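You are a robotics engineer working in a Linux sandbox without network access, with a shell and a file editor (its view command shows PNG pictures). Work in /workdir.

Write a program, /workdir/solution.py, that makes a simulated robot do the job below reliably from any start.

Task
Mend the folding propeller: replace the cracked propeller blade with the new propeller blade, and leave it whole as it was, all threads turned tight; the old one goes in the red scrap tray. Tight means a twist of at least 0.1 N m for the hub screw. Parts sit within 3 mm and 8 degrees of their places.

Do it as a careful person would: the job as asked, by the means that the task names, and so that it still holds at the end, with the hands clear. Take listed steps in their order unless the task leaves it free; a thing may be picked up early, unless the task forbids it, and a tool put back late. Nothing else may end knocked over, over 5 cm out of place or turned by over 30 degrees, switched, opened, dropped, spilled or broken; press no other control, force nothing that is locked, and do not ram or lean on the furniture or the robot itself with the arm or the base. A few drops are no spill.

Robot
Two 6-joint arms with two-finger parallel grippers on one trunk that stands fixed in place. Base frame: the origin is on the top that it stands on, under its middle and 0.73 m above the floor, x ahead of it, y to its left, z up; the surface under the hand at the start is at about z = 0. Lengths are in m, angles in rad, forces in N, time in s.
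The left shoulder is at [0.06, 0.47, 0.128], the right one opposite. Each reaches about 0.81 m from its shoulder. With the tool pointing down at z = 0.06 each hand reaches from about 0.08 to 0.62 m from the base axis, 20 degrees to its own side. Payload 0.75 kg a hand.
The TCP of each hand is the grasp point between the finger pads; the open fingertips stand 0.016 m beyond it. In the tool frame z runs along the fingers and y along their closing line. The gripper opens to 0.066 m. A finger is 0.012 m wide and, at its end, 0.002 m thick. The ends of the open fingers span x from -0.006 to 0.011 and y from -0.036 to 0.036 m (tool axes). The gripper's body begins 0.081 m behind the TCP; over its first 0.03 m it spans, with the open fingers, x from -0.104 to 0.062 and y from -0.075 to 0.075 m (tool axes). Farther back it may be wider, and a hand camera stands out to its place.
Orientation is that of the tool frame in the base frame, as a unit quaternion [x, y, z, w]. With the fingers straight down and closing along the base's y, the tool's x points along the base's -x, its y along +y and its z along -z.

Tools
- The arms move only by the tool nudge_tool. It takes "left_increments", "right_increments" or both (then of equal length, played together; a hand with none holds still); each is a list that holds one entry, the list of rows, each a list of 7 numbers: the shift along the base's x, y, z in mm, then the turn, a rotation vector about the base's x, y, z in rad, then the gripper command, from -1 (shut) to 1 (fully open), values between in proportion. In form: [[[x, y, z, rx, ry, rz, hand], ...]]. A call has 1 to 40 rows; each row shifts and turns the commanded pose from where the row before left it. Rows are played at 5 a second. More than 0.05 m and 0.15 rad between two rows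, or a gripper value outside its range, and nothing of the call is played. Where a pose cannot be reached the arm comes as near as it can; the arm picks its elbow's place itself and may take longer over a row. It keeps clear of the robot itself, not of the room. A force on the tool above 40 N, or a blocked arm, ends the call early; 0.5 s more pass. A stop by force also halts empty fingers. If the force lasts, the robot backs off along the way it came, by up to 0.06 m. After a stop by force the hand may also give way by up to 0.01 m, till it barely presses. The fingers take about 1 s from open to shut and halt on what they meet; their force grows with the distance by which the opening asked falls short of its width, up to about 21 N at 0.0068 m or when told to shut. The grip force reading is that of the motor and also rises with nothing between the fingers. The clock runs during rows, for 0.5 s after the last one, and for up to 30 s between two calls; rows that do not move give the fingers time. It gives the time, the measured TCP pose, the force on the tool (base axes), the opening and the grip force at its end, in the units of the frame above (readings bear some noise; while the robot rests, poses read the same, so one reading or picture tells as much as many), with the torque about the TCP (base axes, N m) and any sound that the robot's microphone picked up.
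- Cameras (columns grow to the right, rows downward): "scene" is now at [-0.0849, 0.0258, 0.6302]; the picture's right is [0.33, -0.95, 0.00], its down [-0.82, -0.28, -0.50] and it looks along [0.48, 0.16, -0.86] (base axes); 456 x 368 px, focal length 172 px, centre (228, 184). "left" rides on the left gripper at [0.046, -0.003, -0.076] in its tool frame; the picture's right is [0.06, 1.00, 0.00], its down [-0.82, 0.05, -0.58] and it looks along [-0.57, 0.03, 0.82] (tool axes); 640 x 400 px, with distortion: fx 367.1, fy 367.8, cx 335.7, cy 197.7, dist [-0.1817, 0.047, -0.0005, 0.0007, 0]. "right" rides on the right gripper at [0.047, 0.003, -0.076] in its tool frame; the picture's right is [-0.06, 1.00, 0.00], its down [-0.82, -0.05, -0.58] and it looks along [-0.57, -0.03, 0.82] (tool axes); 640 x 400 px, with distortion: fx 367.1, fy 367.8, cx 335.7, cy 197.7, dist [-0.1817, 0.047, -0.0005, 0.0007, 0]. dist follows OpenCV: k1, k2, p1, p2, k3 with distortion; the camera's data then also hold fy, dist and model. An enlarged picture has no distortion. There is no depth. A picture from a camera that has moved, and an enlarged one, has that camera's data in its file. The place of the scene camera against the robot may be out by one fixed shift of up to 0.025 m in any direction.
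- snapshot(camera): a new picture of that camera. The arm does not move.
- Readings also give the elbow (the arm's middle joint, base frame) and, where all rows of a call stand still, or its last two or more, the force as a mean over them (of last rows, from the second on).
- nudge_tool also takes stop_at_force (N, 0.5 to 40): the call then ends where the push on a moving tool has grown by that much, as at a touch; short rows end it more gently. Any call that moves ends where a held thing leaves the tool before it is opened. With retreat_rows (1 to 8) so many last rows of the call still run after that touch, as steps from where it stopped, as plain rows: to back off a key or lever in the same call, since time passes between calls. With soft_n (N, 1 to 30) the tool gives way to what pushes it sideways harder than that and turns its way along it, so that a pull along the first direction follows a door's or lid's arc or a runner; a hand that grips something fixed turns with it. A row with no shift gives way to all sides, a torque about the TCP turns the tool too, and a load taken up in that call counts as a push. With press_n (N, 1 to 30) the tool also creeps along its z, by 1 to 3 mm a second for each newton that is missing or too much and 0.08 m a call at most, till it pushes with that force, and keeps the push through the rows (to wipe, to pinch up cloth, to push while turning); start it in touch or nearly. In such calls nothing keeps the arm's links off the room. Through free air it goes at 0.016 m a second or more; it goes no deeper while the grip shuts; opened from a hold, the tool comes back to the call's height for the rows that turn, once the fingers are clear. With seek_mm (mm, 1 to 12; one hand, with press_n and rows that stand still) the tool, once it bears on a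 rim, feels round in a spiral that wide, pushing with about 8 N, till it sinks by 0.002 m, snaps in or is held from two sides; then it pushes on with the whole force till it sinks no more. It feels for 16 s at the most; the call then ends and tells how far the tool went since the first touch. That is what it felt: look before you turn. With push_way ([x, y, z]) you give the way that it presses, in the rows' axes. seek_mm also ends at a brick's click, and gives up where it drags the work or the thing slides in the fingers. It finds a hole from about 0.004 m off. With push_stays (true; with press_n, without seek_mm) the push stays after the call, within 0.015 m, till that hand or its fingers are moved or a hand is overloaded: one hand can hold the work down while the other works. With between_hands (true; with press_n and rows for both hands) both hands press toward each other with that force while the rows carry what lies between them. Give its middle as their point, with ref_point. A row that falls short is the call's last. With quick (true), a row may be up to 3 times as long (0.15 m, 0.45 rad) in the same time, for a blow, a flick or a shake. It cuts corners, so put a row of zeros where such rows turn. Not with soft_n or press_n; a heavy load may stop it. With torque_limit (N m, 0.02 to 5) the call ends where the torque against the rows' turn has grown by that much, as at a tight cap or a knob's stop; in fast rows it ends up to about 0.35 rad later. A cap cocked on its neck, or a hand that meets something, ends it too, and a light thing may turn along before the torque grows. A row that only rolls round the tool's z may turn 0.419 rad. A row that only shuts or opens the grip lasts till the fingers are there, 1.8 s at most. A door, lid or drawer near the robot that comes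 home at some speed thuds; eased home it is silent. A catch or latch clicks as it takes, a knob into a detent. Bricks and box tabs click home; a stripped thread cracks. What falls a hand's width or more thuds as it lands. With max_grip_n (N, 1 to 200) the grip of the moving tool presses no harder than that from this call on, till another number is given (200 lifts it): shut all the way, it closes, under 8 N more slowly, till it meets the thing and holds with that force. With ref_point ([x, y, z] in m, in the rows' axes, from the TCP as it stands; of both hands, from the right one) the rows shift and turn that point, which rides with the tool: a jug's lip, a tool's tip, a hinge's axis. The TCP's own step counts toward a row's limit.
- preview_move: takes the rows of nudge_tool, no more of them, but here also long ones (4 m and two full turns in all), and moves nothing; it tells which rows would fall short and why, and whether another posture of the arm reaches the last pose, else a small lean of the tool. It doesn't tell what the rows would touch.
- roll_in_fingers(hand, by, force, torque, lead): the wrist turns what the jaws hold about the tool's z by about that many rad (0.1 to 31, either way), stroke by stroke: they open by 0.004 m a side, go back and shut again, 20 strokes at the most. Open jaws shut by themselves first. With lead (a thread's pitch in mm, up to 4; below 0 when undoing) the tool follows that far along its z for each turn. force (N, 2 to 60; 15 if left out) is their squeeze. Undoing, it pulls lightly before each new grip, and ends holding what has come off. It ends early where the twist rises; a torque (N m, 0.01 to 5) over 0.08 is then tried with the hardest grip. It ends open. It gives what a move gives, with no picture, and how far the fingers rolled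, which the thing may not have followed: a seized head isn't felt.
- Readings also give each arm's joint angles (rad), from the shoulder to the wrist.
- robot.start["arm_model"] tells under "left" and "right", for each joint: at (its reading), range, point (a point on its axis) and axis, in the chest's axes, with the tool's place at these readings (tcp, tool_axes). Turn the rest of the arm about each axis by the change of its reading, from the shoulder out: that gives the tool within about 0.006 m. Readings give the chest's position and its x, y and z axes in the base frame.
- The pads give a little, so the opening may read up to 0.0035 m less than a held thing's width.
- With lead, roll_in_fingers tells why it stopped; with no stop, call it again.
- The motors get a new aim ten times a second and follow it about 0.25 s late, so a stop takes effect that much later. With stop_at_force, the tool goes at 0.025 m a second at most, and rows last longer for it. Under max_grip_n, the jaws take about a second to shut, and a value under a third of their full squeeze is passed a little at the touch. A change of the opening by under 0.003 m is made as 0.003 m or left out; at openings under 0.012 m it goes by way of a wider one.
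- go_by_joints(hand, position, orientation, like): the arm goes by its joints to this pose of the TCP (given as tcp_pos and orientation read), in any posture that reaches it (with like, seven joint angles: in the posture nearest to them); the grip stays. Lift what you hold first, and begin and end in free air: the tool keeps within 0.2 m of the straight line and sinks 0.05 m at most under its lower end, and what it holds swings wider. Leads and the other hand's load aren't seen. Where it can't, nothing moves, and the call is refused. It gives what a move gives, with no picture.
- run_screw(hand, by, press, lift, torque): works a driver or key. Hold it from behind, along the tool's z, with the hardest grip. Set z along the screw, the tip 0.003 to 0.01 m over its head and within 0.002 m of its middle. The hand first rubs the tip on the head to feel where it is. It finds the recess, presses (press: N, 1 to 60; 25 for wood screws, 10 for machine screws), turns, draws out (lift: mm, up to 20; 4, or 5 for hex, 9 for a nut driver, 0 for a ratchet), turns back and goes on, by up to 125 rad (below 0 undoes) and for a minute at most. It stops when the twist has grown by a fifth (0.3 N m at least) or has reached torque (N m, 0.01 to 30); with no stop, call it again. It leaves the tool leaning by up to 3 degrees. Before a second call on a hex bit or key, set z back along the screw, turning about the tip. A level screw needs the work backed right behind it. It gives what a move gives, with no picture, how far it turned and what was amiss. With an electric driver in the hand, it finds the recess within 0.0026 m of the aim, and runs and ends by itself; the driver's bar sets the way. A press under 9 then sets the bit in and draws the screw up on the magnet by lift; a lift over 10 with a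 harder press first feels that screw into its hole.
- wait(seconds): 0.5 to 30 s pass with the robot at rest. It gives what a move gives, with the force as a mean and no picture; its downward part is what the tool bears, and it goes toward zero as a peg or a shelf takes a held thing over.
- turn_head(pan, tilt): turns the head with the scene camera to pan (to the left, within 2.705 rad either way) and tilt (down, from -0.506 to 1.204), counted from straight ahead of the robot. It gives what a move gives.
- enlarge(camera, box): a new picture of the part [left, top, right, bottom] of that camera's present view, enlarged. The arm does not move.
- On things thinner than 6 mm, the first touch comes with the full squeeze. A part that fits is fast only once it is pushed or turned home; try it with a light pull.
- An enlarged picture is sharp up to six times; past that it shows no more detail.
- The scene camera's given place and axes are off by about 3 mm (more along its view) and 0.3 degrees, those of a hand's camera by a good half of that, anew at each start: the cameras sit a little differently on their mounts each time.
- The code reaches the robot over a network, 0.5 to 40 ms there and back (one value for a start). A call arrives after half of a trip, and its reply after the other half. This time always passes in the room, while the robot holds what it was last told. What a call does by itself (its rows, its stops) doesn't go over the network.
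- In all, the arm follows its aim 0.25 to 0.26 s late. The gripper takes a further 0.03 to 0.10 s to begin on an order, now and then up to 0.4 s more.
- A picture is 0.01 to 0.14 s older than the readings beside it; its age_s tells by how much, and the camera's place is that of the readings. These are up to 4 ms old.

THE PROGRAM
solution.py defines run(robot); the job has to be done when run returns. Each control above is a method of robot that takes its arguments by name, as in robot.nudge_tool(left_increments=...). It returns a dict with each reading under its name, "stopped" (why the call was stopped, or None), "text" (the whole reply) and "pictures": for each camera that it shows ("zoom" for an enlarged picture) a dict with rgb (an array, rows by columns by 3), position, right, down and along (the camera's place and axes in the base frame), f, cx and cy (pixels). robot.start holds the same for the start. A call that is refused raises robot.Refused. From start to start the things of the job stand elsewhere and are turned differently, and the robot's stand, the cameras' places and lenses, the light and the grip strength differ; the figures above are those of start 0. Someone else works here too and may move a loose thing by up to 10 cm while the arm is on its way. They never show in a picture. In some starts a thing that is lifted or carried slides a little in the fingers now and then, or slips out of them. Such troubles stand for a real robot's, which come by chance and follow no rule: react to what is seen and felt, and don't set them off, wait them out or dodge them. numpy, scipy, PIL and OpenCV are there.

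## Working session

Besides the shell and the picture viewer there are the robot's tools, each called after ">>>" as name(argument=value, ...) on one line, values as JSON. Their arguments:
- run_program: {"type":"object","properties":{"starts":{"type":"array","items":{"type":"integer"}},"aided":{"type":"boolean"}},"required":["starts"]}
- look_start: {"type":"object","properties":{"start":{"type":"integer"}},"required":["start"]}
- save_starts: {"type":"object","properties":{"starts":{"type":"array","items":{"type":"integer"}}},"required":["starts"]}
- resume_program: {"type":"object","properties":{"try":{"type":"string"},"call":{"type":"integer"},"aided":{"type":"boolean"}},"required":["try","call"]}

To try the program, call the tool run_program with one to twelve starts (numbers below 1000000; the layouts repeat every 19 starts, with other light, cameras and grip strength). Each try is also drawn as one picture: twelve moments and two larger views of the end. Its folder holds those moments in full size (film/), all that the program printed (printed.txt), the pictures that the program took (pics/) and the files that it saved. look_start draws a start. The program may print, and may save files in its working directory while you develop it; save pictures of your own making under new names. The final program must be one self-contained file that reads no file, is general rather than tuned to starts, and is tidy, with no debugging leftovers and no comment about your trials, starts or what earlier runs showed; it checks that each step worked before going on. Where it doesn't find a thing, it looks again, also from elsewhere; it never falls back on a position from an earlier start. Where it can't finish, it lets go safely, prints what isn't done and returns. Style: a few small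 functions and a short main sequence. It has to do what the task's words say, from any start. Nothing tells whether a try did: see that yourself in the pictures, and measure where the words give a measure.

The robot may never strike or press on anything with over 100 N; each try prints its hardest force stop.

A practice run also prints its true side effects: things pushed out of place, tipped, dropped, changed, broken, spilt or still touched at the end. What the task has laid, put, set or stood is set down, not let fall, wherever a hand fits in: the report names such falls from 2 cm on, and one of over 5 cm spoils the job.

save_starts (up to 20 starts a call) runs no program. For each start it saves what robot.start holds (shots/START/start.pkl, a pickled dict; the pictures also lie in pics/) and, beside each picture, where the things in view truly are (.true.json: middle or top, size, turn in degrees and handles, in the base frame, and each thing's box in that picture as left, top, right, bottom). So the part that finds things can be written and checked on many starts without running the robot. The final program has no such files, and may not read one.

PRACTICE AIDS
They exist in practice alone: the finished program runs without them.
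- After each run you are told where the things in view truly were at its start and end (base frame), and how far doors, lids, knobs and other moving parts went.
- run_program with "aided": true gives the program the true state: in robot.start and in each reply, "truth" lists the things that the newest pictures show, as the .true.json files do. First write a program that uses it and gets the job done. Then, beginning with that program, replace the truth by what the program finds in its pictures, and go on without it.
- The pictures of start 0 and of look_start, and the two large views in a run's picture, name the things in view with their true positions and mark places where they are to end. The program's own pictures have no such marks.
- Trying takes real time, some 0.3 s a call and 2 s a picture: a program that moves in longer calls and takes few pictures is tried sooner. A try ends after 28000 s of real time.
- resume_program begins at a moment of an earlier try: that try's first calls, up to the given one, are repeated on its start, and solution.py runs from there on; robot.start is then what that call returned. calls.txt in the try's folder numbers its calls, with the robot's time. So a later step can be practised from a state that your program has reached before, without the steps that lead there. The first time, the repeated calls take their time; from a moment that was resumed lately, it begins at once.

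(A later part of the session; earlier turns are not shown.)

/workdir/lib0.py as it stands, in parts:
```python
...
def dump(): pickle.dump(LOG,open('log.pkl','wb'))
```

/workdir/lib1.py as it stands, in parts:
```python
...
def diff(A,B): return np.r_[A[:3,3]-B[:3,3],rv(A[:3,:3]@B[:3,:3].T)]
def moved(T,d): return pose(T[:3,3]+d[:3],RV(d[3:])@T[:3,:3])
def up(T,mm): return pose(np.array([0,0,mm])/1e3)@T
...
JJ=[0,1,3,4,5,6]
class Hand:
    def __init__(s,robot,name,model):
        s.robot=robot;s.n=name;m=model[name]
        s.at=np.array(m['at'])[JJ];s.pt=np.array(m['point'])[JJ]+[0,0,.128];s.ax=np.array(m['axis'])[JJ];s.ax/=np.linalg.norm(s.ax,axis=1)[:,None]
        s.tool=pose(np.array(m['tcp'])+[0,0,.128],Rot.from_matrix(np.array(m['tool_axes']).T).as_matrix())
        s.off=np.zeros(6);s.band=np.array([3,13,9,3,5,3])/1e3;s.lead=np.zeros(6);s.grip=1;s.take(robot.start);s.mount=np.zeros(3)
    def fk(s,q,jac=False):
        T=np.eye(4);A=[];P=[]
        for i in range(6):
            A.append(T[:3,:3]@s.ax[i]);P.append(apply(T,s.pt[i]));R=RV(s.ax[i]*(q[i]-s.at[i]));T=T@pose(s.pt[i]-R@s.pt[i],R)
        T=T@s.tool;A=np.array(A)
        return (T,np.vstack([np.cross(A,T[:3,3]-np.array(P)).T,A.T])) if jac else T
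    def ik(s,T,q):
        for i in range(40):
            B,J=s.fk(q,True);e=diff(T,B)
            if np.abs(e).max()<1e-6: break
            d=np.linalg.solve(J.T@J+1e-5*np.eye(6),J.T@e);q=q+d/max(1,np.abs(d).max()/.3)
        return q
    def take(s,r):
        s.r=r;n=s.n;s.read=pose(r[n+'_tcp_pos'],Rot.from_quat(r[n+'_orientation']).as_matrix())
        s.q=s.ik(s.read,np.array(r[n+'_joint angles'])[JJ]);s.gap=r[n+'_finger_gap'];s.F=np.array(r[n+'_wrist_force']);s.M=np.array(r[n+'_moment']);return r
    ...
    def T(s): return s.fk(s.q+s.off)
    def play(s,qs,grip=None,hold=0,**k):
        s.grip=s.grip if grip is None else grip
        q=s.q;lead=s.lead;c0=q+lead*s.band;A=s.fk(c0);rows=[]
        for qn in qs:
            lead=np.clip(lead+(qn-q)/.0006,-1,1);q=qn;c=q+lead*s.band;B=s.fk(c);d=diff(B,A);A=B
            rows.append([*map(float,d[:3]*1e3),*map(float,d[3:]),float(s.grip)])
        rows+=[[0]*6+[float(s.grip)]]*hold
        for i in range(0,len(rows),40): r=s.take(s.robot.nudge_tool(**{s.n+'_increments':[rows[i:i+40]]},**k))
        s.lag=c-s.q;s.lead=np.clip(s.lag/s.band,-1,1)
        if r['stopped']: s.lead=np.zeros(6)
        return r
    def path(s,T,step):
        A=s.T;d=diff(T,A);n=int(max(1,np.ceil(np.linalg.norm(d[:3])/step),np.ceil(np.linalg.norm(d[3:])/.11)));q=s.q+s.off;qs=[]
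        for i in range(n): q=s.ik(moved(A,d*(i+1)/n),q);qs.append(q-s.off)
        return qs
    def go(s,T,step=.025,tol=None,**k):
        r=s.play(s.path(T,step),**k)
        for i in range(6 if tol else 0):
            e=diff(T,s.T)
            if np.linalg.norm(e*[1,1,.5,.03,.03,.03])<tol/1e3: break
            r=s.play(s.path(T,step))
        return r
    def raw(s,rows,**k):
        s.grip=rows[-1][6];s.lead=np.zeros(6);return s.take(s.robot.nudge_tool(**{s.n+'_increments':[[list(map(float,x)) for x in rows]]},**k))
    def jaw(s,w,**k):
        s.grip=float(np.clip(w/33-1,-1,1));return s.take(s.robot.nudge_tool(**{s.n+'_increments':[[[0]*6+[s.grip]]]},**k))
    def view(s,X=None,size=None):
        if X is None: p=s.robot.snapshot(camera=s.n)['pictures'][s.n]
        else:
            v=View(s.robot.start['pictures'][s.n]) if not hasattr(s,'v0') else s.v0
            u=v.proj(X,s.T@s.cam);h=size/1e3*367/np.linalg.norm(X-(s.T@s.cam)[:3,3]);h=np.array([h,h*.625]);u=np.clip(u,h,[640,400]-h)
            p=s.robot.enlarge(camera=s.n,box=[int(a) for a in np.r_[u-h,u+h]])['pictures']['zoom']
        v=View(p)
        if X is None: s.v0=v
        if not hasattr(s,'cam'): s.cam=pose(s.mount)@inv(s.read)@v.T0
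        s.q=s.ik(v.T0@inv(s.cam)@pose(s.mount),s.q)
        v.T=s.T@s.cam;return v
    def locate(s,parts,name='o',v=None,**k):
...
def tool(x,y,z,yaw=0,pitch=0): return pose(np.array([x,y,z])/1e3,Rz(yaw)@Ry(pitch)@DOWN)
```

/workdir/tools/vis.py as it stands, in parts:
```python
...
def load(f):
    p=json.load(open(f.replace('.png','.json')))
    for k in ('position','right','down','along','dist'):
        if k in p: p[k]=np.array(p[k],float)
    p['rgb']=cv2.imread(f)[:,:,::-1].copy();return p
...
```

View /tmp/m.png

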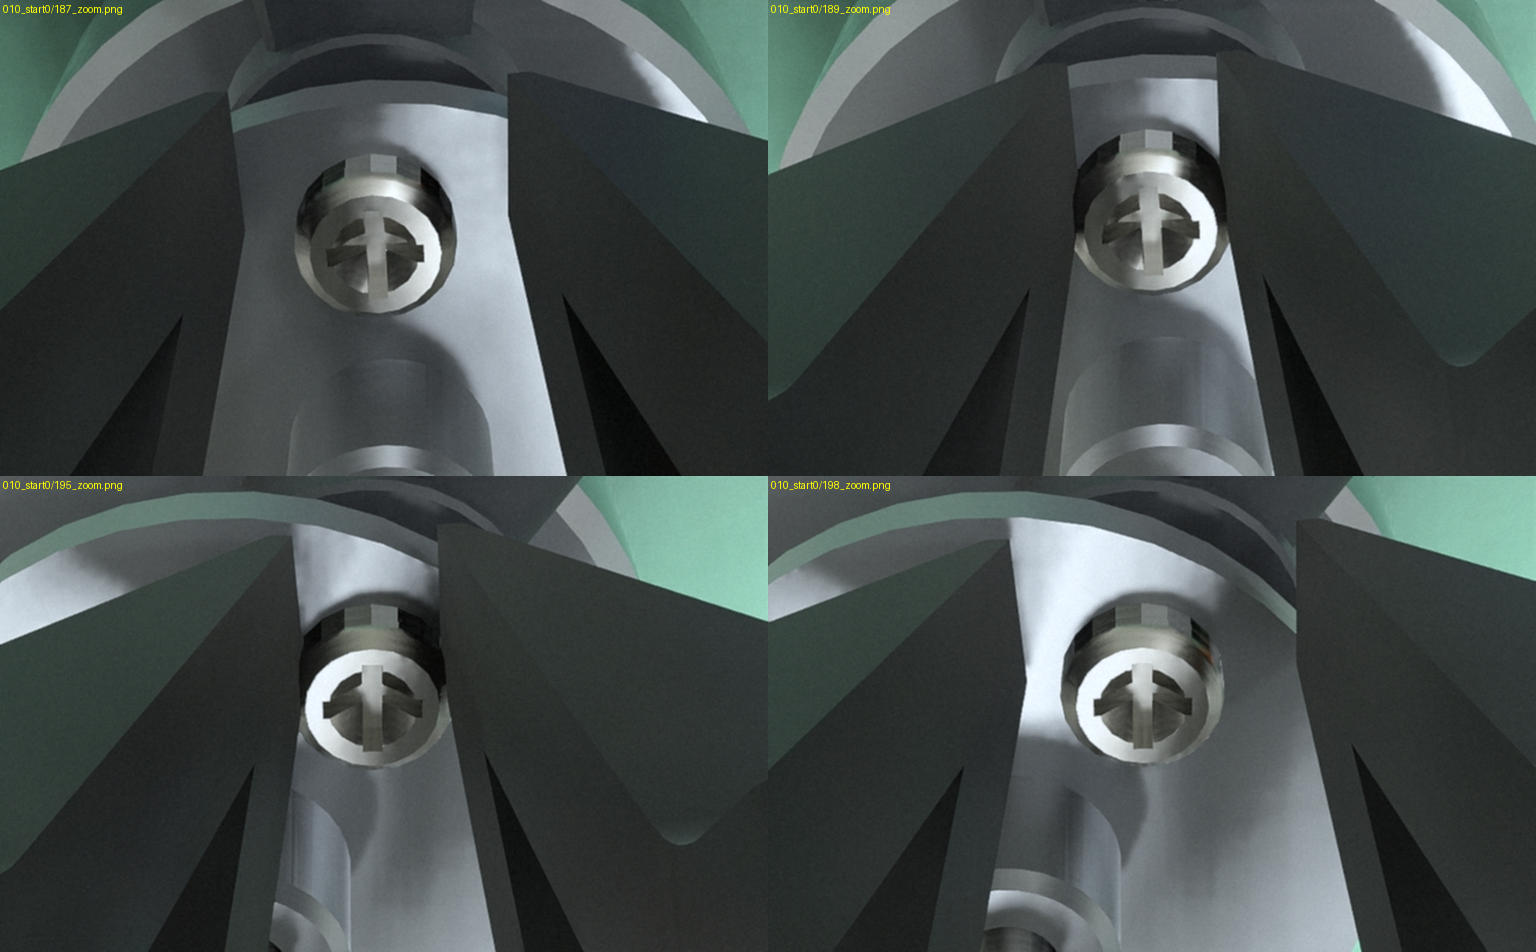

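```bash
cd /workdir
python3 - <<'EOF'
s=open('lib1.py').read()
a=s.index("    def play(");b=s.index("    def raw(")
s=s[:a]+'''    def send(s,cs,grip=None,hold=0,**k):
        s.grip=s.grip if grip is None else grip
        rows=[];A=s.fk(s.c)
        for c in cs:
            B=s.fk(c);d=diff(B,A);A=B;rows.append([*map(float,d[:3]*1e3),*map(float,d[3:]),float(s.grip)])
        s.c=cs[-1];rows+=[[0]*6+[float(s.grip)]]*hold
        for i in range(0,len(rows),40): r=s.take(s.robot.nudge_tool(**{s.n+'_increments':[rows[i:i+40]]},**k))
        return r
    def play(s,qs,learn=True,**k):
        q=q0=s.q;lag=s.c-q;cs=[]
        for qn in qs:
            dq=qn-q;q=qn;edge=np.where(dq>0,s.hi,s.lo);lag=lag+(edge-lag)*np.clip(np.abs(dq)/.0008,0,1);cs.append(q+lag)
        c0=s.c;r=s.send(cs,**k);went=s.q-q0;lag=s.c-s.q
        LOG.append(dict(n=s.n,q0=q0,qt=q,q=s.q,c0=c0,c=s.c,lo=s.lo,hi=s.hi,N=len(qs),F=s.F,M=s.M))
        if learn:
            ok=(np.abs(dq)>.0008)&(went*dq>0)&(np.abs(went)>.002)
            s.hi=np.where(ok&(dq>0),s.hi+.5*(lag-s.hi),s.hi);s.lo=np.where(ok&(dq<0),s.lo+.5*(lag-s.lo),s.lo)
        return r
    def path(s,T,step):
        A=s.T;d=diff(T,A);n=int(max(1,np.ceil(np.linalg.norm(d[:3])/step),np.ceil(np.linalg.norm(d[3:])/.11)));q=s.q+s.off;qs=[]
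        for i in range(n): q=s.ik(moved(A,d*(i+1)/n),q);qs.append(q-s.off)
        return qs
    def trim(s,T,tol,tries=8):
        W=np.array([1/.3e-3,1/.3e-3,1/.6e-3,1/.008,1/.008,1/.008])/tol
        for i in range(tries):
            B,J=s.fk(s.q+s.off,True);e=diff(T,B)*W;J=J*W[:,None]
            ERR.append((i,*diff(T,B)))
            if np.linalg.norm(e)<1.3: break
            best=(e@e,None)
            for m in range(1,64):
                use=[j for j in range(6) if m>>j&1];d=np.zeros(6);d[use]=np.linalg.lstsq(J[:,use],e,rcond=None)[0]
                cost=((e-J@d)**2).sum()+((J*JIT)[:,use]**2).sum()
                if cost<best[0]: best=(cost,d)
            if best[1] is None: break
            s.play([s.q+best[1]])
    def go(s,T,step=.025,tol=None,**k):
        r=s.play(s.path(T,step),**k)
        if tol: s.trim(T,tol)
        return r
    def roll(s,a,**k):
        n=int(np.ceil(abs(a)/.14));return s.send([s.c-np.eye(6)[5]*a*(i+1)/n*s.sgn for i in range(n)],**k)
'''+s[b:]
s=s.replace("s.take(robot.start);s.mount","s.take(robot.start);s.c=s.q.copy();s.lo=np.array([-4,-15,-22,-2,-2,-4])/1e3;s.hi=np.array([2,14,-2,4,9,2])/1e3;s.sgn=-1 if name=='left' else 1;s.mount")
s=s.replace("JJ=[","LOG=[];ERR=[];JIT=np.array([.5,1.5,1.5,1,1,1])/1e3\nJJ=[")
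open('lib1.py','w').write(s)
EOF
cat > e.py <<'EOF'
def run(robot):
    L=Hand(robot,'left',robot.start['arm_model']);R=Hand(robot,'right',robot.start['arm_model'])
    L.go(tool(250,300,250));rng=np.random.default_rng(0)
    for c,yaw in (((305,0,190),1.57),((355,-100,190),-1.57),((180,-100,150),1.57)):
        R.go(tool(*c,yaw))
        for i in range(16):
            d=rng.normal(size=3)*[1,3,10,0][i%4]+[0,0,10*(i%4==3)*(-1)**(i//4)]
            T=up(tool(*(c+d),yaw),0);R.go(T,step=.004);R.trim(T,1)
            e=diff(T,R.T);ERR.append((-1,*e))
    E=np.array(ERR);E[:,1:4]*=1e3;E[:,4:]*=57.3
    for i in (0,1,2,3,5,7,-1): print(i,(E[:,0]==i).sum(),np.sqrt((E[E[:,0]==i,1:]**2).mean(0)).round(2),np.abs(E[E[:,0]==i,1:4]).max(0,initial=0).round(1))
    print(R.lo*1e3,R.hi*1e3)
    pickle.dump(LOG,open('log.pkl','wb'))
EOF
cat lib1.py e.py > solution.py
```

```text
(no output)
```

>>> run_program(starts=[0,1,2])

```text
start 0: the program crashed; ended at 247 s after 290 calls; force stops 0; side effects: none; picture: runs/011_start0/film.png
truly, at the start (base frame, m): propeller blade middle [0.305, 0.096, 0.067], turned 90.0 degrees; propeller blade middle [0.125, 0.093, 0.005], turned -66.0 degrees; hub plate middle [0.305, 0.0, 0.08], turned -90.0 degrees; spinner cap middle [0.305, 0.0, 0.094], turned -90.0 degrees; cracked propeller blade middle [0.305, -0.096, 0.067], turned -90.0 degrees; scrap top [0.42, 0.22, 0.004], turned -90.0 degrees; red scrap tray middle [0.42, 0.22, 0.011], turned -90.0 degrees; screw block middle [0.43, 0.017, 0.004], turned -120.0 degrees; propeller leaflet middle [0.589, 0.02, 0.133], turned -89.0 degrees; cross screwdriver middle [0.115, -0.178, 0.015], turned 106.0 degrees; gimbal yoke middle [0.57, -0.33, 0.033], turned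 -92.0 degrees; camera lens middle [0.41, 0.455, 0.015], turned -90.0 degrees; lens cap middle [0.225, 0.455, 0.006], turned -90.0 degrees
truly, at the end (base frame, m): propeller blade middle [0.305, 0.096, 0.067], turned 90.0 degrees; propeller blade middle [0.125, 0.093, 0.005], turned -66.0 degrees; hub plate middle [0.305, 0.0, 0.08], turned -90.0 degrees; spinner cap middle [0.305, 0.0, 0.094], turned -90.0 degrees; cracked propeller blade middle [0.305, -0.096, 0.067], turned -90.0 degrees; scrap top [0.42, 0.22, 0.004], turned -90.0 degrees; cross screwdriver middle [0.115, -0.178, 0.015], turned 106.0 degrees; lens cap middle [0.225, 0.455, 0.006], turned -90.0 degrees; red scrap tray middle [0.42, 0.22, 0.011], turned -90.0 degrees; screw block middle [0.43, 0.017, 0.004], turned -120.0 degrees; camera lens middle [0.41, 0.455, 0.015], turned -90.0 degrees; survey camera middle [0.41, 0.565, 0.022], turned -90.0 degrees; pan motor middle [0.225, 0.605, 0.01], turned -90.0 degrees; propeller leaflet middle [0.589, 0.02, 0.133], turned -89.0 degrees
Traceback (most recent call last):
  File "solution.py", line 181, in run
    T=up(tool(*(c+d),yaw),0);R.go(T,step=.004);R.trim(T,1)
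                                               ~~~~~~^^^^^
  File "solution.py", line 133, in trim
    s.play([s.q+best[1]])
    ~~~~~~^^^^^^^^^^^^^^^
  File "solution.py", line 111, in play
    c0=s.c;r=s.send(cs,**k);went=s.q-q0;lag=s.c-s.q
             ~~~~~~^^^^^^^^
  File "solution.py", line 105, in send
    for i in range(0,len(rows),40): r=s.take(s.robot.nudge_tool(**{s.n+'_increments':[rows[i:i+40]]},**k))
                                             ~~~~~~~~~~~~~~~~~~^^^^^^^^^^^^^^^^^^^^^^^^^^^^^^^^^^^^^^^^^^
Refused: row 1 steps farther than a row can; nothing moved

start 1: the program ran to its end; ended at 309 s after 374 calls; force stops 0; side effects: none; picture: runs/011_start1/film.png
truly, at the start (base frame, m): propeller blade middle [0.355, 0.046, 0.067], turned 90.0 degrees; propeller blade middle [0.194, 0.057, 0.005], turned -133.0 degrees; hub plate middle [0.355, -0.05, 0.08], turned -90.0 degrees; spinner cap middle [0.355, -0.05, 0.094], turned -90.0 degrees; cracked propeller blade middle [0.355, -0.146, 0.067], turned -90.0 degrees; scrap top [0.47, 0.17, 0.004], turned -90.0 degrees; red scrap tray middle [0.47, 0.17, 0.011], turned -90.0 degrees; cross screwdriver middle [0.173, -0.236, 0.015], turned 78.0 degrees; screw block middle [0.423, -0.137, 0.004], turned -96.0 degrees; lens cap middle [0.275, 0.405, 0.006], turned -90.0 degrees; camera lens middle [0.46, 0.405, 0.015], turned -90.0 degrees; propeller leaflet middle [0.639, -0.084, 0.133], turned -91.0 degrees; large silver thumb nut middle [0.275, 0.48, 0.007], turned -90.0 degrees
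truly, at the end (base frame, m): propeller blade middle [0.355, 0.046, 0.067], turned 90.0 degrees; propeller blade middle [0.194, 0.057, 0.005], turned -133.0 degrees; hub plate middle [0.355, -0.05, 0.08], turned -90.0 degrees; spinner cap middle [0.355, -0.05, 0.094], turned -90.0 degrees; cracked propeller blade middle [0.355, -0.146, 0.067], turned -90.0 degrees; scrap top [0.47, 0.17, 0.004], turned -90.0 degrees; cross screwdriver middle [0.173, -0.236, 0.015], turned 78.0 degrees; lens cap middle [0.275, 0.405, 0.006], turned -90.0 degrees; screw block middle [0.423, -0.137, 0.004], turned -96.0 degrees; large silver thumb nut middle [0.275, 0.48, 0.007], turned -90.0 degrees; camera lens middle [0.46, 0.405, 0.015], turned -90.0 degrees; pan motor middle [0.275, 0.555, 0.01], turned -90.0 degrees; red scrap tray middle [0.47, 0.17, 0.011], turned -90.0 degrees; survey camera middle [0.46, 0.515, 0.022], turned -90.0 degrees; propeller leaflet middle [0.639, -0.084, 0.133], turned -91.0 degrees
0 48 [1.47 1.51 2.91 0.62 0.44 0.18] [5.  5.8 8.3]
1 47 [1.09 1.57 2.41 0.58 0.38 0.14] [5.2 6.4 8.4]
2 44 [1.09 1.67 3.74 0.73 0.46 0.14] [ 5.2  6.7 13.1]
3 43 [1.29 1.63 2.57 0.6  0.46 0.16] [5.2 6.  8.6]
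5 39 [1.33 1.91 4.42 0.86 0.48 0.14] [ 6.4  6.6 20.9]
7 35 [1.05 1.7  3.79 0.57 0.29 0.14] [ 2.9  6.2 11. ]
-1 48 [0.92 1.36 2.79 0.49 0.36 0.14] [ 4.7  6.2 10.1]
[ -1.7605 -15.2986 -12.5494 -14.0261  -9.9157   2.6   ] [  4.553    4.573    3.9711 -12.8497  -5.8021   3.5019]

start 2: the program crashed; ended at 223 s after 271 calls; force stops 0; side effects: none; picture: runs/011_start2/film.png
truly, at the start (base frame, m): propeller blade middle [0.355, 0.046, 0.067], turned 90.0 degrees; propeller blade middle [0.185, 0.082, 0.005], turned 171.0 degrees; hub plate middle [0.355, -0.05, 0.08], turned -90.0 degrees; spinner cap middle [0.355, -0.05, 0.094], turned -90.0 degrees; cracked propeller blade middle [0.355, -0.146, 0.067], turned -90.0 degrees; scrap top [0.47, 0.17, 0.004], turned -90.0 degrees; red scrap tray middle [0.47, 0.17, 0.011], turned -90.0 degrees; cross screwdriver middle [0.377, -0.308, 0.015], turned 45.0 degrees; screw block middle [0.455, -0.158, 0.004], turned -113.0 degrees; propeller leaflet middle [0.626, -0.075, 0.133], turned -90.0 degrees; lens cap middle [0.275, 0.405, 0.006], turned -90.0 degrees; camera lens middle [0.46, 0.405, 0.015], turned -90.0 degrees
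truly, at the end (base frame, m): propeller blade middle [0.355, 0.046, 0.067], turned 90.0 degrees; propeller blade middle [0.185, 0.082, 0.005], turned 171.0 degrees; hub plate middle [0.355, -0.05, 0.08], turned -90.0 degrees; spinner cap middle [0.355, -0.05, 0.094], turned -90.0 degrees; cracked propeller blade middle [0.355, -0.146, 0.067], turned -90.0 degrees; scrap top [0.47, 0.17, 0.004], turned -90.0 degrees; screw block middle [0.455, -0.158, 0.004], turned -113.0 degrees; lens cap middle [0.275, 0.405, 0.006], turned -90.0 degrees; cross screwdriver middle [0.377, -0.308, 0.015], turned 45.0 degrees; large silver thumb nut middle [0.275, 0.48, 0.007], turned -90.0 degrees; propeller leaflet middle [0.626, -0.075, 0.133], turned -90.0 degrees; camera lens middle [0.46, 0.405, 0.015], turned -90.0 degrees; pan motor middle [0.275, 0.555, 0.01], turned -90.0 degrees; red scrap tray middle [0.47, 0.17, 0.011], turned -90.0 degrees; survey camera middle [0.46, 0.515, 0.022], turned -90.0 degrees; gimbal yoke middle [0.62, -0.38, 0.033], turned -92.0 degrees
Traceback (most recent call last):
  File "solution.py", line 181, in run
    T=up(tool(*(c+d),yaw),0);R.go(T,step=.004);R.trim(T,1)
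                             ~~~~^^^^^^^^^^^^^
  File "solution.py", line 135, in go
    r=s.play(s.path(T,step),**k)
  File "solution.py", line 111, in play
    c0=s.c;r=s.send(cs,**k);went=s.q-q0;lag=s.c-s.q
             ~~~~~~^^^^^^^^
  File "solution.py", line 105, in send
    for i in range(0,len(rows),40): r=s.take(s.robot.nudge_tool(**{s.n+'_increments':[rows[i:i+40]]},**k))
                                             ~~~~~~~~~~~~~~~~~~^^^^^^^^^^^^^^^^^^^^^^^^^^^^^^^^^^^^^^^^^^
Refused: row 1 steps farther than a row can; nothing moved
```

```bash
cd /workdir; python3 - <<'EOF'
import pickle,numpy as np
np.set_printoptions(linewidth=200)
L=pickle.load(open('runs/011_start1/log.pkl','rb'))
f=lambda x:' '.join('%4.0f'%(a*1e3) for a in x)
for i in list(range(10,26))+list(range(150,166))+list(range(300,314)):
    l=L[i];print(i,l['N'],'want',f(l['qt']-l['q0']),'| dc',f(l['c']-l['c0']),'| got',f(l['q']-l['q0']),'| lag',f(l['c']-l['q']),'|',l['q'][2].round(2))
EOF
```

```text
10 1 want    0    0   19  -13  -19    0 | dc    0    0   11   -5  -10    0 | got    0   -0   25   -5  -21    2 | lag    6  -25    0  -17   -8   -0 | 0.62
11 1 want   -2  -18   26   -8  -18   -3 | dc  -12   -8   29   -4  -19   -7 | got   -9   -7   28   -3  -18   -7 | lag    3  -26    1  -17   -9   -0 | 0.65
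12 1 want    5  -12    0    0   -2    3 | dc    9   -7    0    0   -2    5 | got    3    1  -10    0    9    3 | lag    8  -34   11  -17  -20    2 | 0.64
13 1 want    2   -8    0    0   -3    0 | dc    1    6    0    0    8    0 | got    1   -6   10   -1    0    0 | lag    8  -23    1  -16  -12    1 | 0.65
14 1 want    1    0  -14    0    0    0 | dc    0    0  -26    0    0    0 | got   -1    0  -21    3    3    0 | lag    9  -23   -4  -19  -15    1 | 0.63
15 1 want    3    0    6   -7   -2    0 | dc    1    0   13   -2    4    0 | got    3   -2    3   -3    2    0 | lag    8  -21    5  -18  -13    1 | 0.63
16 1 want    0    0    7   -1   -7    0 | dc    0    0    6    1   -3    0 | got    0    1   -3    0    3   -1 | lag    8  -22   14  -17  -19    2 | 0.63
17 1 want    0    0    9   -1   -8    0 | dc    0    0   -2   -0    1    0 | got   -0   -0    0    0    0    0 | lag    8  -22   12  -17  -17    2 | 0.63
18 1 want    0    0    9   -1   -8    0 | dc    0    0    0    0   -0    0 | got    0    0    0    0    0    0 | lag    8  -22   12  -17  -17    2 | 0.63
19 1 want    0    0    9   -1   -8    0 | dc    0    0    0    0    0    0 | got    0    2   -5    0    3    0 | lag    8  -24   17  -17  -20    2 | 0.62
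20 6 want  -11  116 -179   -3   59  -11 | dc  -19  152 -204   -2   82  -15 | got  -13  127 -176   -3   67  -14 | lag    2    2  -11  -16   -5    1 | 0.45
21 1 want    3    0  -23    0    6    4 | dc    8    0  -21    0   10    4 | got    4   15  -50    0   29    4 | lag    7  -13   18  -16  -24    1 | 0.4
22 1 want    0    0    0   -3   -5    0 | dc    0    0    0   -3   10    0 | got    1   12   21   -1   -9    0 | lag    6  -26   -3  -19   -6    1 | 0.42
23 1 want    0  -24    0   -4  -10    0 | dc    0  -20    0   -1  -12    0 | got   -0   -6  -28   -1    3   -0 | lag    6  -40   25  -19  -21    2 | 0.39
24 1 want    0    0   -7   -3    9    0 | dc    0    0  -27    0   17    0 | got    1   -8  -19   -4   14   -1 | lag    5  -31   16  -15  -18    2 | 0.37
25 1 want    0    0   28    0  -15    0 | dc    0    0   16    0   -5    0 | got   -0   -4   19    1  -11    0 | lag    5  -27   13  -16  -12    2 | 0.39
150 1 want    0    0  -27   29    6   -4 | dc    0    0   -1   15    7   -2 | got    0    0    2   17    4    0 | lag  -10   -2    4   12  -13  -12 | 1.17
151 1 want    0    0  -29   12    3   -4 | dc    0    0   -0    6    2    0 | got   -0    0   -0   -0   -0   -0 | lag  -10   -2    4   18  -12  -11 | 1.17
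152 1 want    0    0  -29   12    4   -4 | dc    0    0   -0    0    0   -0 | got    0   -0    1    0   -0    0 | lag  -10   -2    3   18  -11  -12 | 1.17
153 1 want    0    0  -30   12    4   -4 | dc    0    0    0   -0   -0    0 | got    0    0    0    0    0    0 | lag  -10   -2    3   18  -11  -11 | 1.17
154 1 want    0    0  -30   12    4   -4 | dc    0    0    0    0    0    0 | got    1    2   -2   -2    3    1 | lag  -11   -3    5   20  -14  -12 | 1.17
155 1 want    0    0  -30   12    4   -4 | dc    0    0  -16   -2    4    1 | got   -1   -2   -2    1    0   -1 | lag  -10   -2   -9   17  -10  -11 | 1.17
156 4 want   21   -9  -19   11    4   18 | dc   39  -38   -5    1   -0   23 | got   36  -10  -16   -2    8   22 | lag   -8  -30    3   20  -19  -10 | 1.15
157 1 want  -15    0    0   13   -7   -4 | dc  -18    0    0   -0   -7   -2 | got  -14    2   -5   -0    3   -2 | lag  -12  -32    8   20  -30   -9 | 1.14
158 1 want    0    0    0   10   -6    0 | dc    0    0    0   -3    5    0 | got    1   -4   -1   -1   -5    1 | lag  -13  -28    9   18  -19  -10 | 1.14
159 1 want    0    6    0    9    0    0 | dc    0   32    0   -2    0    0 | got   -2    3    5   -1   -4   -2 | lag  -11    1    4   17  -15   -9 | 1.15
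160 1 want    0    0    0   14    0    0 | dc    0    0    0    4    0    0 | got    1    3   -3   -2    2    1 | lag  -13   -2    7   23  -18  -10 | 1.15
161 1 want    0   -2    0   13    0    0 | dc    0  -31    0   -3    0    0 | got   -1   -0    0    1    4   -1 | lag  -12  -32    6   19  -22   -9 | 1.15
162 1 want    0    0    0   14   -4    0 | dc    0    0    0    1   -1    0 | got   -0   -4   -1    1   -3   -0 | lag  -12  -28    8   20  -20   -9 | 1.14
163 1 want    0    4    0   14    0    0 | dc    0   32    0    1    0    0 | got   -0    3    2    4   -4   -0 | lag  -11    0    6   16  -16   -9 | 1.15
164 1 want    0    0    0   11    2    0 | dc    0    0    0    6    1    0 | got    0    0    1    0   -1    0 | lag  -11    0    5   22  -13   -9 | 1.15
165 4 want  -27   19  -52   12   33  -28 | dc  -28   19  -53    1   30  -28 | got  -24   22  -46    1   32  -24 | lag  -15   -3   -2   23  -15  -12 | 1.1
300 1 want    0    0    0    0   -3    4 | dc    0    0    0    0   -8    2 | got    1   -3    0   -3   -7    1 | lag    3  -13    3  -13   -9    8 | 1.68
301 1 want    0    2    0    3    4    3 | dc    0   23    0   10    6    1 | got   -1    1    1   11    1    5 | lag    4    9    1  -14   -3    4 | 1.68
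302 1 want    0    0    0   -7    0   -3 | dc    0    0    0  -11    0   -4 | got   -0    3   -0   -5    5   -2 | lag    5    6    2  -19   -8    2 | 1.68
303 1 want   -8    1   -9    2    7  -10 | dc  -14    2  -20   11    9  -10 | got   -9    3   -9    4    9  -13 | lag    0    5   -9  -11   -7    5 | 1.67
304 1 want    0   -2    0    0    0    0 | dc    0  -23    0    0    0    0 | got    1   -0   -3    0    3    1 | lag   -1  -18   -7  -11  -10    4 | 1.67
305 5 want  -22  -27  -11   -2   34  -21 | dc  -22  -25  -13   -8   38  -21 | got  -22  -30   -7   -5   31  -24 | lag   -1  -12  -13  -14   -4    6 | 1.66
306 1 want    0    0    0    3   -2    3 | dc    0    0    0    7   -9    2 | got   -0    2   -4    4   -0    5 | lag   -1  -15   -9  -11  -13    3 | 1.66
307 1 want    0    0    0    0    4   -2 | dc    0    0    0    0   11   -0 | got   -1   -3   -1    4    8   -5 | lag    1  -12   -8  -15  -10    8 | 1.66
308 1 want    0    5    0   -2   -4    1 | dc    0   25    0   -5   -4   -2 | got    0    8   -1   -5   -3    1 | lag    1    5   -7  -16  -12    4 | 1.66
309 1 want    1   -2    0    0    0    2 | dc    6  -21    0    0    0    2 | got   -0   -0    0   -1   -2    0 | lag    7  -16   -7  -15  -10    6 | 1.66
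310 1 want    2   -2    0    0    2    2 | dc    0   -0    0    0    4    1 | got    1   -2   -0    1   -0    0 | lag    7  -14   -7  -16   -6    6 | 1.66
311 1 want    1    0    0    0    2    1 | dc   -0    0    0    0    0   -1 | got    0   -0   -1    0    1    0 | lag    7  -14   -7  -16   -6    5 | 1.66
312 1 want    1    0    0    0    2    1 | dc   -0    0    0    0    1   -0 | got    0    0   -1    0    1    0 | lag    7  -14   -6  -16   -6    5 | 1.66
313 1 want    0    0    0    0    3    0 | dc    0    0    0    0    1    0 | got   -1   -0   -0    0    1   -1 | lag    7  -14   -5  -16   -5    6 | 1.66
```

```bash
cd /workdir; python3 - <<'EOF'
s=open('lib1.py').read()
a=s.index("    def send(");b=s.index("    def raw(")
s=s[:a]+'''    def play(s,qs,grip=None,hold=0,**k):
        s.grip=s.grip if grip is None else grip
        q=s.q;lead=s.lead;j0=s.j;q0=s.q;c0=q+lead*s.band;A=s.fk(c0);rows=[]
        want=qs[-1]-q0
        for qn in qs:
            lead=np.clip(lead+(qn-q)/.0005,-1,1);q=qn;c=q+lead*s.band;B=s.fk(c);d=diff(B,A);A=B
            rows.append([*map(float,d[:3]*1e3),*map(float,d[3:]),float(s.grip)])
        if len(rows)==1 and s.split>1: rows=[[a/s.split for a in rows[0][:6]]+rows[0][6:]]*s.split
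        rows+=[[0]*6+[float(s.grip)]]*hold
        for i in range(0,len(rows),40): r=s.take(s.robot.nudge_tool(**{s.n+'_increments':[rows[i:i+40]]},**k))
        got=s.j-j0 if np.abs(want).max()<.15 else s.q-q0
        s.lag=c-q0-got;l0=s.lead;s.lead=np.clip(s.lag/s.band,-1,1)
        s.lead=np.where((np.abs(got)>.004)&(got*lead>0),lead,s.lead)
        LOG.append(dict(want=want,got=got,dc=c-c0,l0=l0,l1=lead,N=len(qs),q=s.q,band=s.band))
        if r['stopped']: s.lead=np.zeros(6)
        return r
    def path(s,T,step):
        A=s.T;d=diff(T,A);n=int(max(1,np.ceil(np.linalg.norm(d[:3])/step),np.ceil(np.linalg.norm(d[3:])/.1)));q=s.q+s.off;qs=[]
        for i in range(n): q=s.ik(moved(A,d*(i+1)/n),q);qs.append(q-s.off)
        return qs
    def trim(s,T,tol,tries=8):
        W=np.array([1/.4e-3,1/.4e-3,1/.8e-3,1/.01,1/.01,1/.01])/tol
        for i in range(tries):
            B,J=s.fk(s.q+s.off,True);e=diff(T,B)*W;J=J*W[:,None]
            ERR.append((i,*diff(T,B)))
            if np.linalg.norm(e)<1.3: break
            best=(1e9,None)
            for m in range(1,64):
                use=[j for j in range(6) if m>>j&1];d=np.zeros(6);d[use]=np.linalg.solve(J[:,use].T@J[:,use]+np.eye(len(use))/.03**2,J[:,use].T@e)
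                cost=((e-J@d)**2).sum()+(d@d)/.03**2+((J*JIT*s.jit*np.where(d*s.lead>.8*np.abs(d),1,1.5))[:,use]**2).sum()
                if cost<best[0]: best=(cost,d)
            s.play([s.q+best[1]],hold=s.hold)
    def go(s,T,step=.025,tol=None,**k):
        r=s.play(s.path(T,step),**k)
        if tol: s.trim(T,tol)
        return r
'''+s[b:]
s=s.replace("s.r=r;n=s.n;","s.r=r;n=s.n;s.j=np.array(r[n+'_joint angles'])[JJ];")
s=s.replace("class Hand:\n","class Hand:\n    split=1;jit=1;hold=0\n")
open('lib1.py','w').write(s)
EOF
cat > e.py <<'EOF'
def run(robot):
    L=Hand(robot,'left',robot.start['arm_model']);R=Hand(robot,'right',robot.start['arm_model'])
    L.go(tool(250,300,250));b=R.band
    R.go(tool(220,-10,200,1.57))
    for sc,split,jit,hold in ((1,1,1,0),(.75,1,1,0),(1,4,1,0),(.75,4,1,0),(.75,4,0.01,0),(.75,4,.5,2)):
        R.band=b*sc;R.split=split;R.jit=jit;R.hold=hold;rng=np.random.default_rng(0);ERR.clear();c=np.array([200,10,120])
        for i in range(16):
            d=rng.normal(size=3)*[1,3,6,0][i%4]+[0,0,10*(i%4==3)*(-1)**(i//4)]
            T=up(tool(*(c+d),1.57),0);R.go(T,step=.004);R.trim(T,1)
            e=diff(T,R.T);ERR.append((-1,*e))
        E=np.array(ERR);E[:,1:4]*=1e3;E[:,4:]*=57.3;print(sc,split,jit,hold,[int((E[:,0]==i).sum()) for i in range(8)],*[np.sqrt((E[E[:,0]==i,1:5]**2).mean(0)).round(1) for i in (0,1,-1)])
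    pickle.dump(LOG,open('log.pkl','wb'))
EOF
cat lib1.py e.py > solution.py
```

```text
(no output)
```

>>> run_program(starts=[1,2])

```text
start 1: the program ran to its end; ended at 815 s after 676 calls; force stops 0; side effects: none; picture: runs/012_start1/film.png
truly, at the start (base frame, m): propeller blade middle [0.355, 0.046, 0.067], turned 90.0 degrees; propeller blade middle [0.194, 0.057, 0.005], turned -133.0 degrees; hub plate middle [0.355, -0.05, 0.08], turned -90.0 degrees; spinner cap middle [0.355, -0.05, 0.094], turned -90.0 degrees; cracked propeller blade middle [0.355, -0.146, 0.067], turned -90.0 degrees; scrap top [0.47, 0.17, 0.004], turned -90.0 degrees; red scrap tray middle [0.47, 0.17, 0.011], turned -90.0 degrees; cross screwdriver middle [0.173, -0.236, 0.015], turned 78.0 degrees; screw block middle [0.423, -0.137, 0.004], turned -96.0 degrees; lens cap middle [0.275, 0.405, 0.006], turned -90.0 degrees; camera lens middle [0.46, 0.405, 0.015], turned -90.0 degrees; propeller leaflet middle [0.639, -0.084, 0.133], turned -91.0 degrees; large silver thumb nut middle [0.275, 0.48, 0.007], turned -90.0 degrees
truly, at the end (base frame, m): propeller blade middle [0.355, 0.046, 0.067], turned 90.0 degrees; propeller blade middle [0.194, 0.057, 0.005], turned -133.0 degrees; hub plate middle [0.355, -0.05, 0.08], turned -90.0 degrees; spinner cap middle [0.355, -0.05, 0.094], turned -90.0 degrees; cracked propeller blade middle [0.355, -0.146, 0.067], turned -90.0 degrees; scrap top [0.47, 0.17, 0.004], turned -90.0 degrees; cross screwdriver middle [0.173, -0.236, 0.015], turned 78.0 degrees; lens cap middle [0.275, 0.405, 0.006], turned -90.0 degrees; screw block middle [0.423, -0.137, 0.004], turned -96.0 degrees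; large silver thumb nut middle [0.275, 0.48, 0.007], turned -90.0 degrees; red scrap tray middle [0.47, 0.17, 0.011], turned -90.0 degrees; camera lens middle [0.46, 0.405, 0.015], turned -90.0 degrees; pan motor middle [0.275, 0.555, 0.01], turned -90.0 degrees; survey camera middle [0.46, 0.515, 0.022], turned -90.0 degrees; propeller leaflet middle [0.639, -0.084, 0.133], turned -91.0 degrees
1 1 1 0 [16, 14, 14, 10, 10, 9, 8, 8] [1.1 1.5 2.  0.5] [0.7 1.1 1.3 0.2] [0.5 0.5 1.1 0.4]
0.75 1 1 0 [16, 16, 12, 11, 10, 10, 10, 10] [1.1 0.8 2.6 0.4] [0.6 0.6 1.3 0.3] [0.5 0.4 0.8 0.3]
1 4 1 0 [16, 16, 15, 15, 14, 13, 12, 12] [1.  2.  2.4 0.6] [0.8 0.9 0.8 0.2] [0.6 1.3 1.5 0.5]
0.75 4 1 0 [16, 16, 15, 15, 14, 13, 11, 11] [1.1 1.1 2.6 0.4] [0.9 1.  1.7 0.4] [0.5 0.8 0.9 0.5]
0.75 4 0.01 0 [16, 15, 13, 12, 12, 11, 11, 11] [0.8 0.8 2.5 0.3] [0.4 0.9 1.2 0.3] [0.6 0.7 1.6 0.2]
0.75 4 0.5 2 [16, 16, 16, 14, 13, 12, 11, 8] [0.8 1.1 2.9 0.4] [0.8 0.9 0.9 0.2] [0.4 0.8 1.1 0.4]

start 2: the program ran to its end; ended at 853 s after 715 calls; force stops 0; side effects: none; picture: runs/012_start2/film.png
truly, at the start (base frame, m): propeller blade middle [0.355, 0.046, 0.067], turned 90.0 degrees; propeller blade middle [0.185, 0.082, 0.005], turned 171.0 degrees; hub plate middle [0.355, -0.05, 0.08], turned -90.0 degrees; spinner cap middle [0.355, -0.05, 0.094], turned -90.0 degrees; cracked propeller blade middle [0.355, -0.146, 0.067], turned -90.0 degrees; scrap top [0.47, 0.17, 0.004], turned -90.0 degrees; red scrap tray middle [0.47, 0.17, 0.011], turned -90.0 degrees; cross screwdriver middle [0.377, -0.308, 0.015], turned 45.0 degrees; screw block middle [0.455, -0.158, 0.004], turned -113.0 degrees; propeller leaflet middle [0.626, -0.075, 0.133], turned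 -90.0 degrees; lens cap middle [0.275, 0.405, 0.006], turned -90.0 degrees; camera lens middle [0.46, 0.405, 0.015], turned -90.0 degrees
truly, at the end (base frame, m): propeller blade middle [0.355, 0.046, 0.067], turned 90.0 degrees; propeller blade middle [0.185, 0.082, 0.005], turned 171.0 degrees; hub plate middle [0.355, -0.05, 0.08], turned -90.0 degrees; spinner cap middle [0.355, -0.05, 0.094], turned -90.0 degrees; cracked propeller blade middle [0.355, -0.146, 0.067], turned -90.0 degrees; scrap top [0.47, 0.17, 0.004], turned -90.0 degrees; lens cap middle [0.275, 0.405, 0.006], turned -90.0 degrees; large silver thumb nut middle [0.275, 0.48, 0.007], turned -90.0 degrees; screw block middle [0.455, -0.158, 0.004], turned -113.0 degrees; red scrap tray middle [0.47, 0.17, 0.011], turned -90.0 degrees; camera lens middle [0.46, 0.405, 0.015], turned -90.0 degrees; pan motor middle [0.275, 0.555, 0.01], turned -90.0 degrees; survey camera middle [0.46, 0.515, 0.022], turned -90.0 degrees; cross screwdriver middle [0.377, -0.308, 0.015], turned 45.0 degrees; propeller leaflet middle [0.626, -0.075, 0.133], turned -90.0 degrees
1 1 1 0 [16, 16, 13, 13, 12, 11, 11, 11] [1.2 1.1 2.7 0.4] [1.2 1.  1.2 0.3] [0.6 1.1 0.7 0.5]
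0.75 1 1 0 [16, 15, 15, 15, 12, 11, 10, 10] [0.8 1.  3.2 0.4] [0.9 0.7 2.1 0.3] [0.3 0.5 1.2 0.5]
1 4 1 0 [16, 14, 13, 13, 13, 13, 13, 13] [0.6 1.2 2.2 0.4] [1.1 1.3 1.3 0.4] [0.6 1.4 1.  0.6]
0.75 4 1 0 [16, 15, 15, 13, 12, 12, 12, 12] [1.2 1.5 2.9 0.5] [0.7 1.2 1.5 0.4] [0.7 1.  0.8 0.5]
0.75 4 0.01 0 [16, 16, 15, 15, 15, 15, 15, 14] [0.8 1.  2.5 0.3] [0.8 1.2 1.6 0.3] [0.9 1.1 1.5 0.3]
0.75 4 0.5 2 [16, 14, 14, 13, 12, 12, 11, 10] [0.6 0.8 2.4 0.4] [0.8 1.1 1.7 0.3] [0.5 0.7 1.1 0.4]
```

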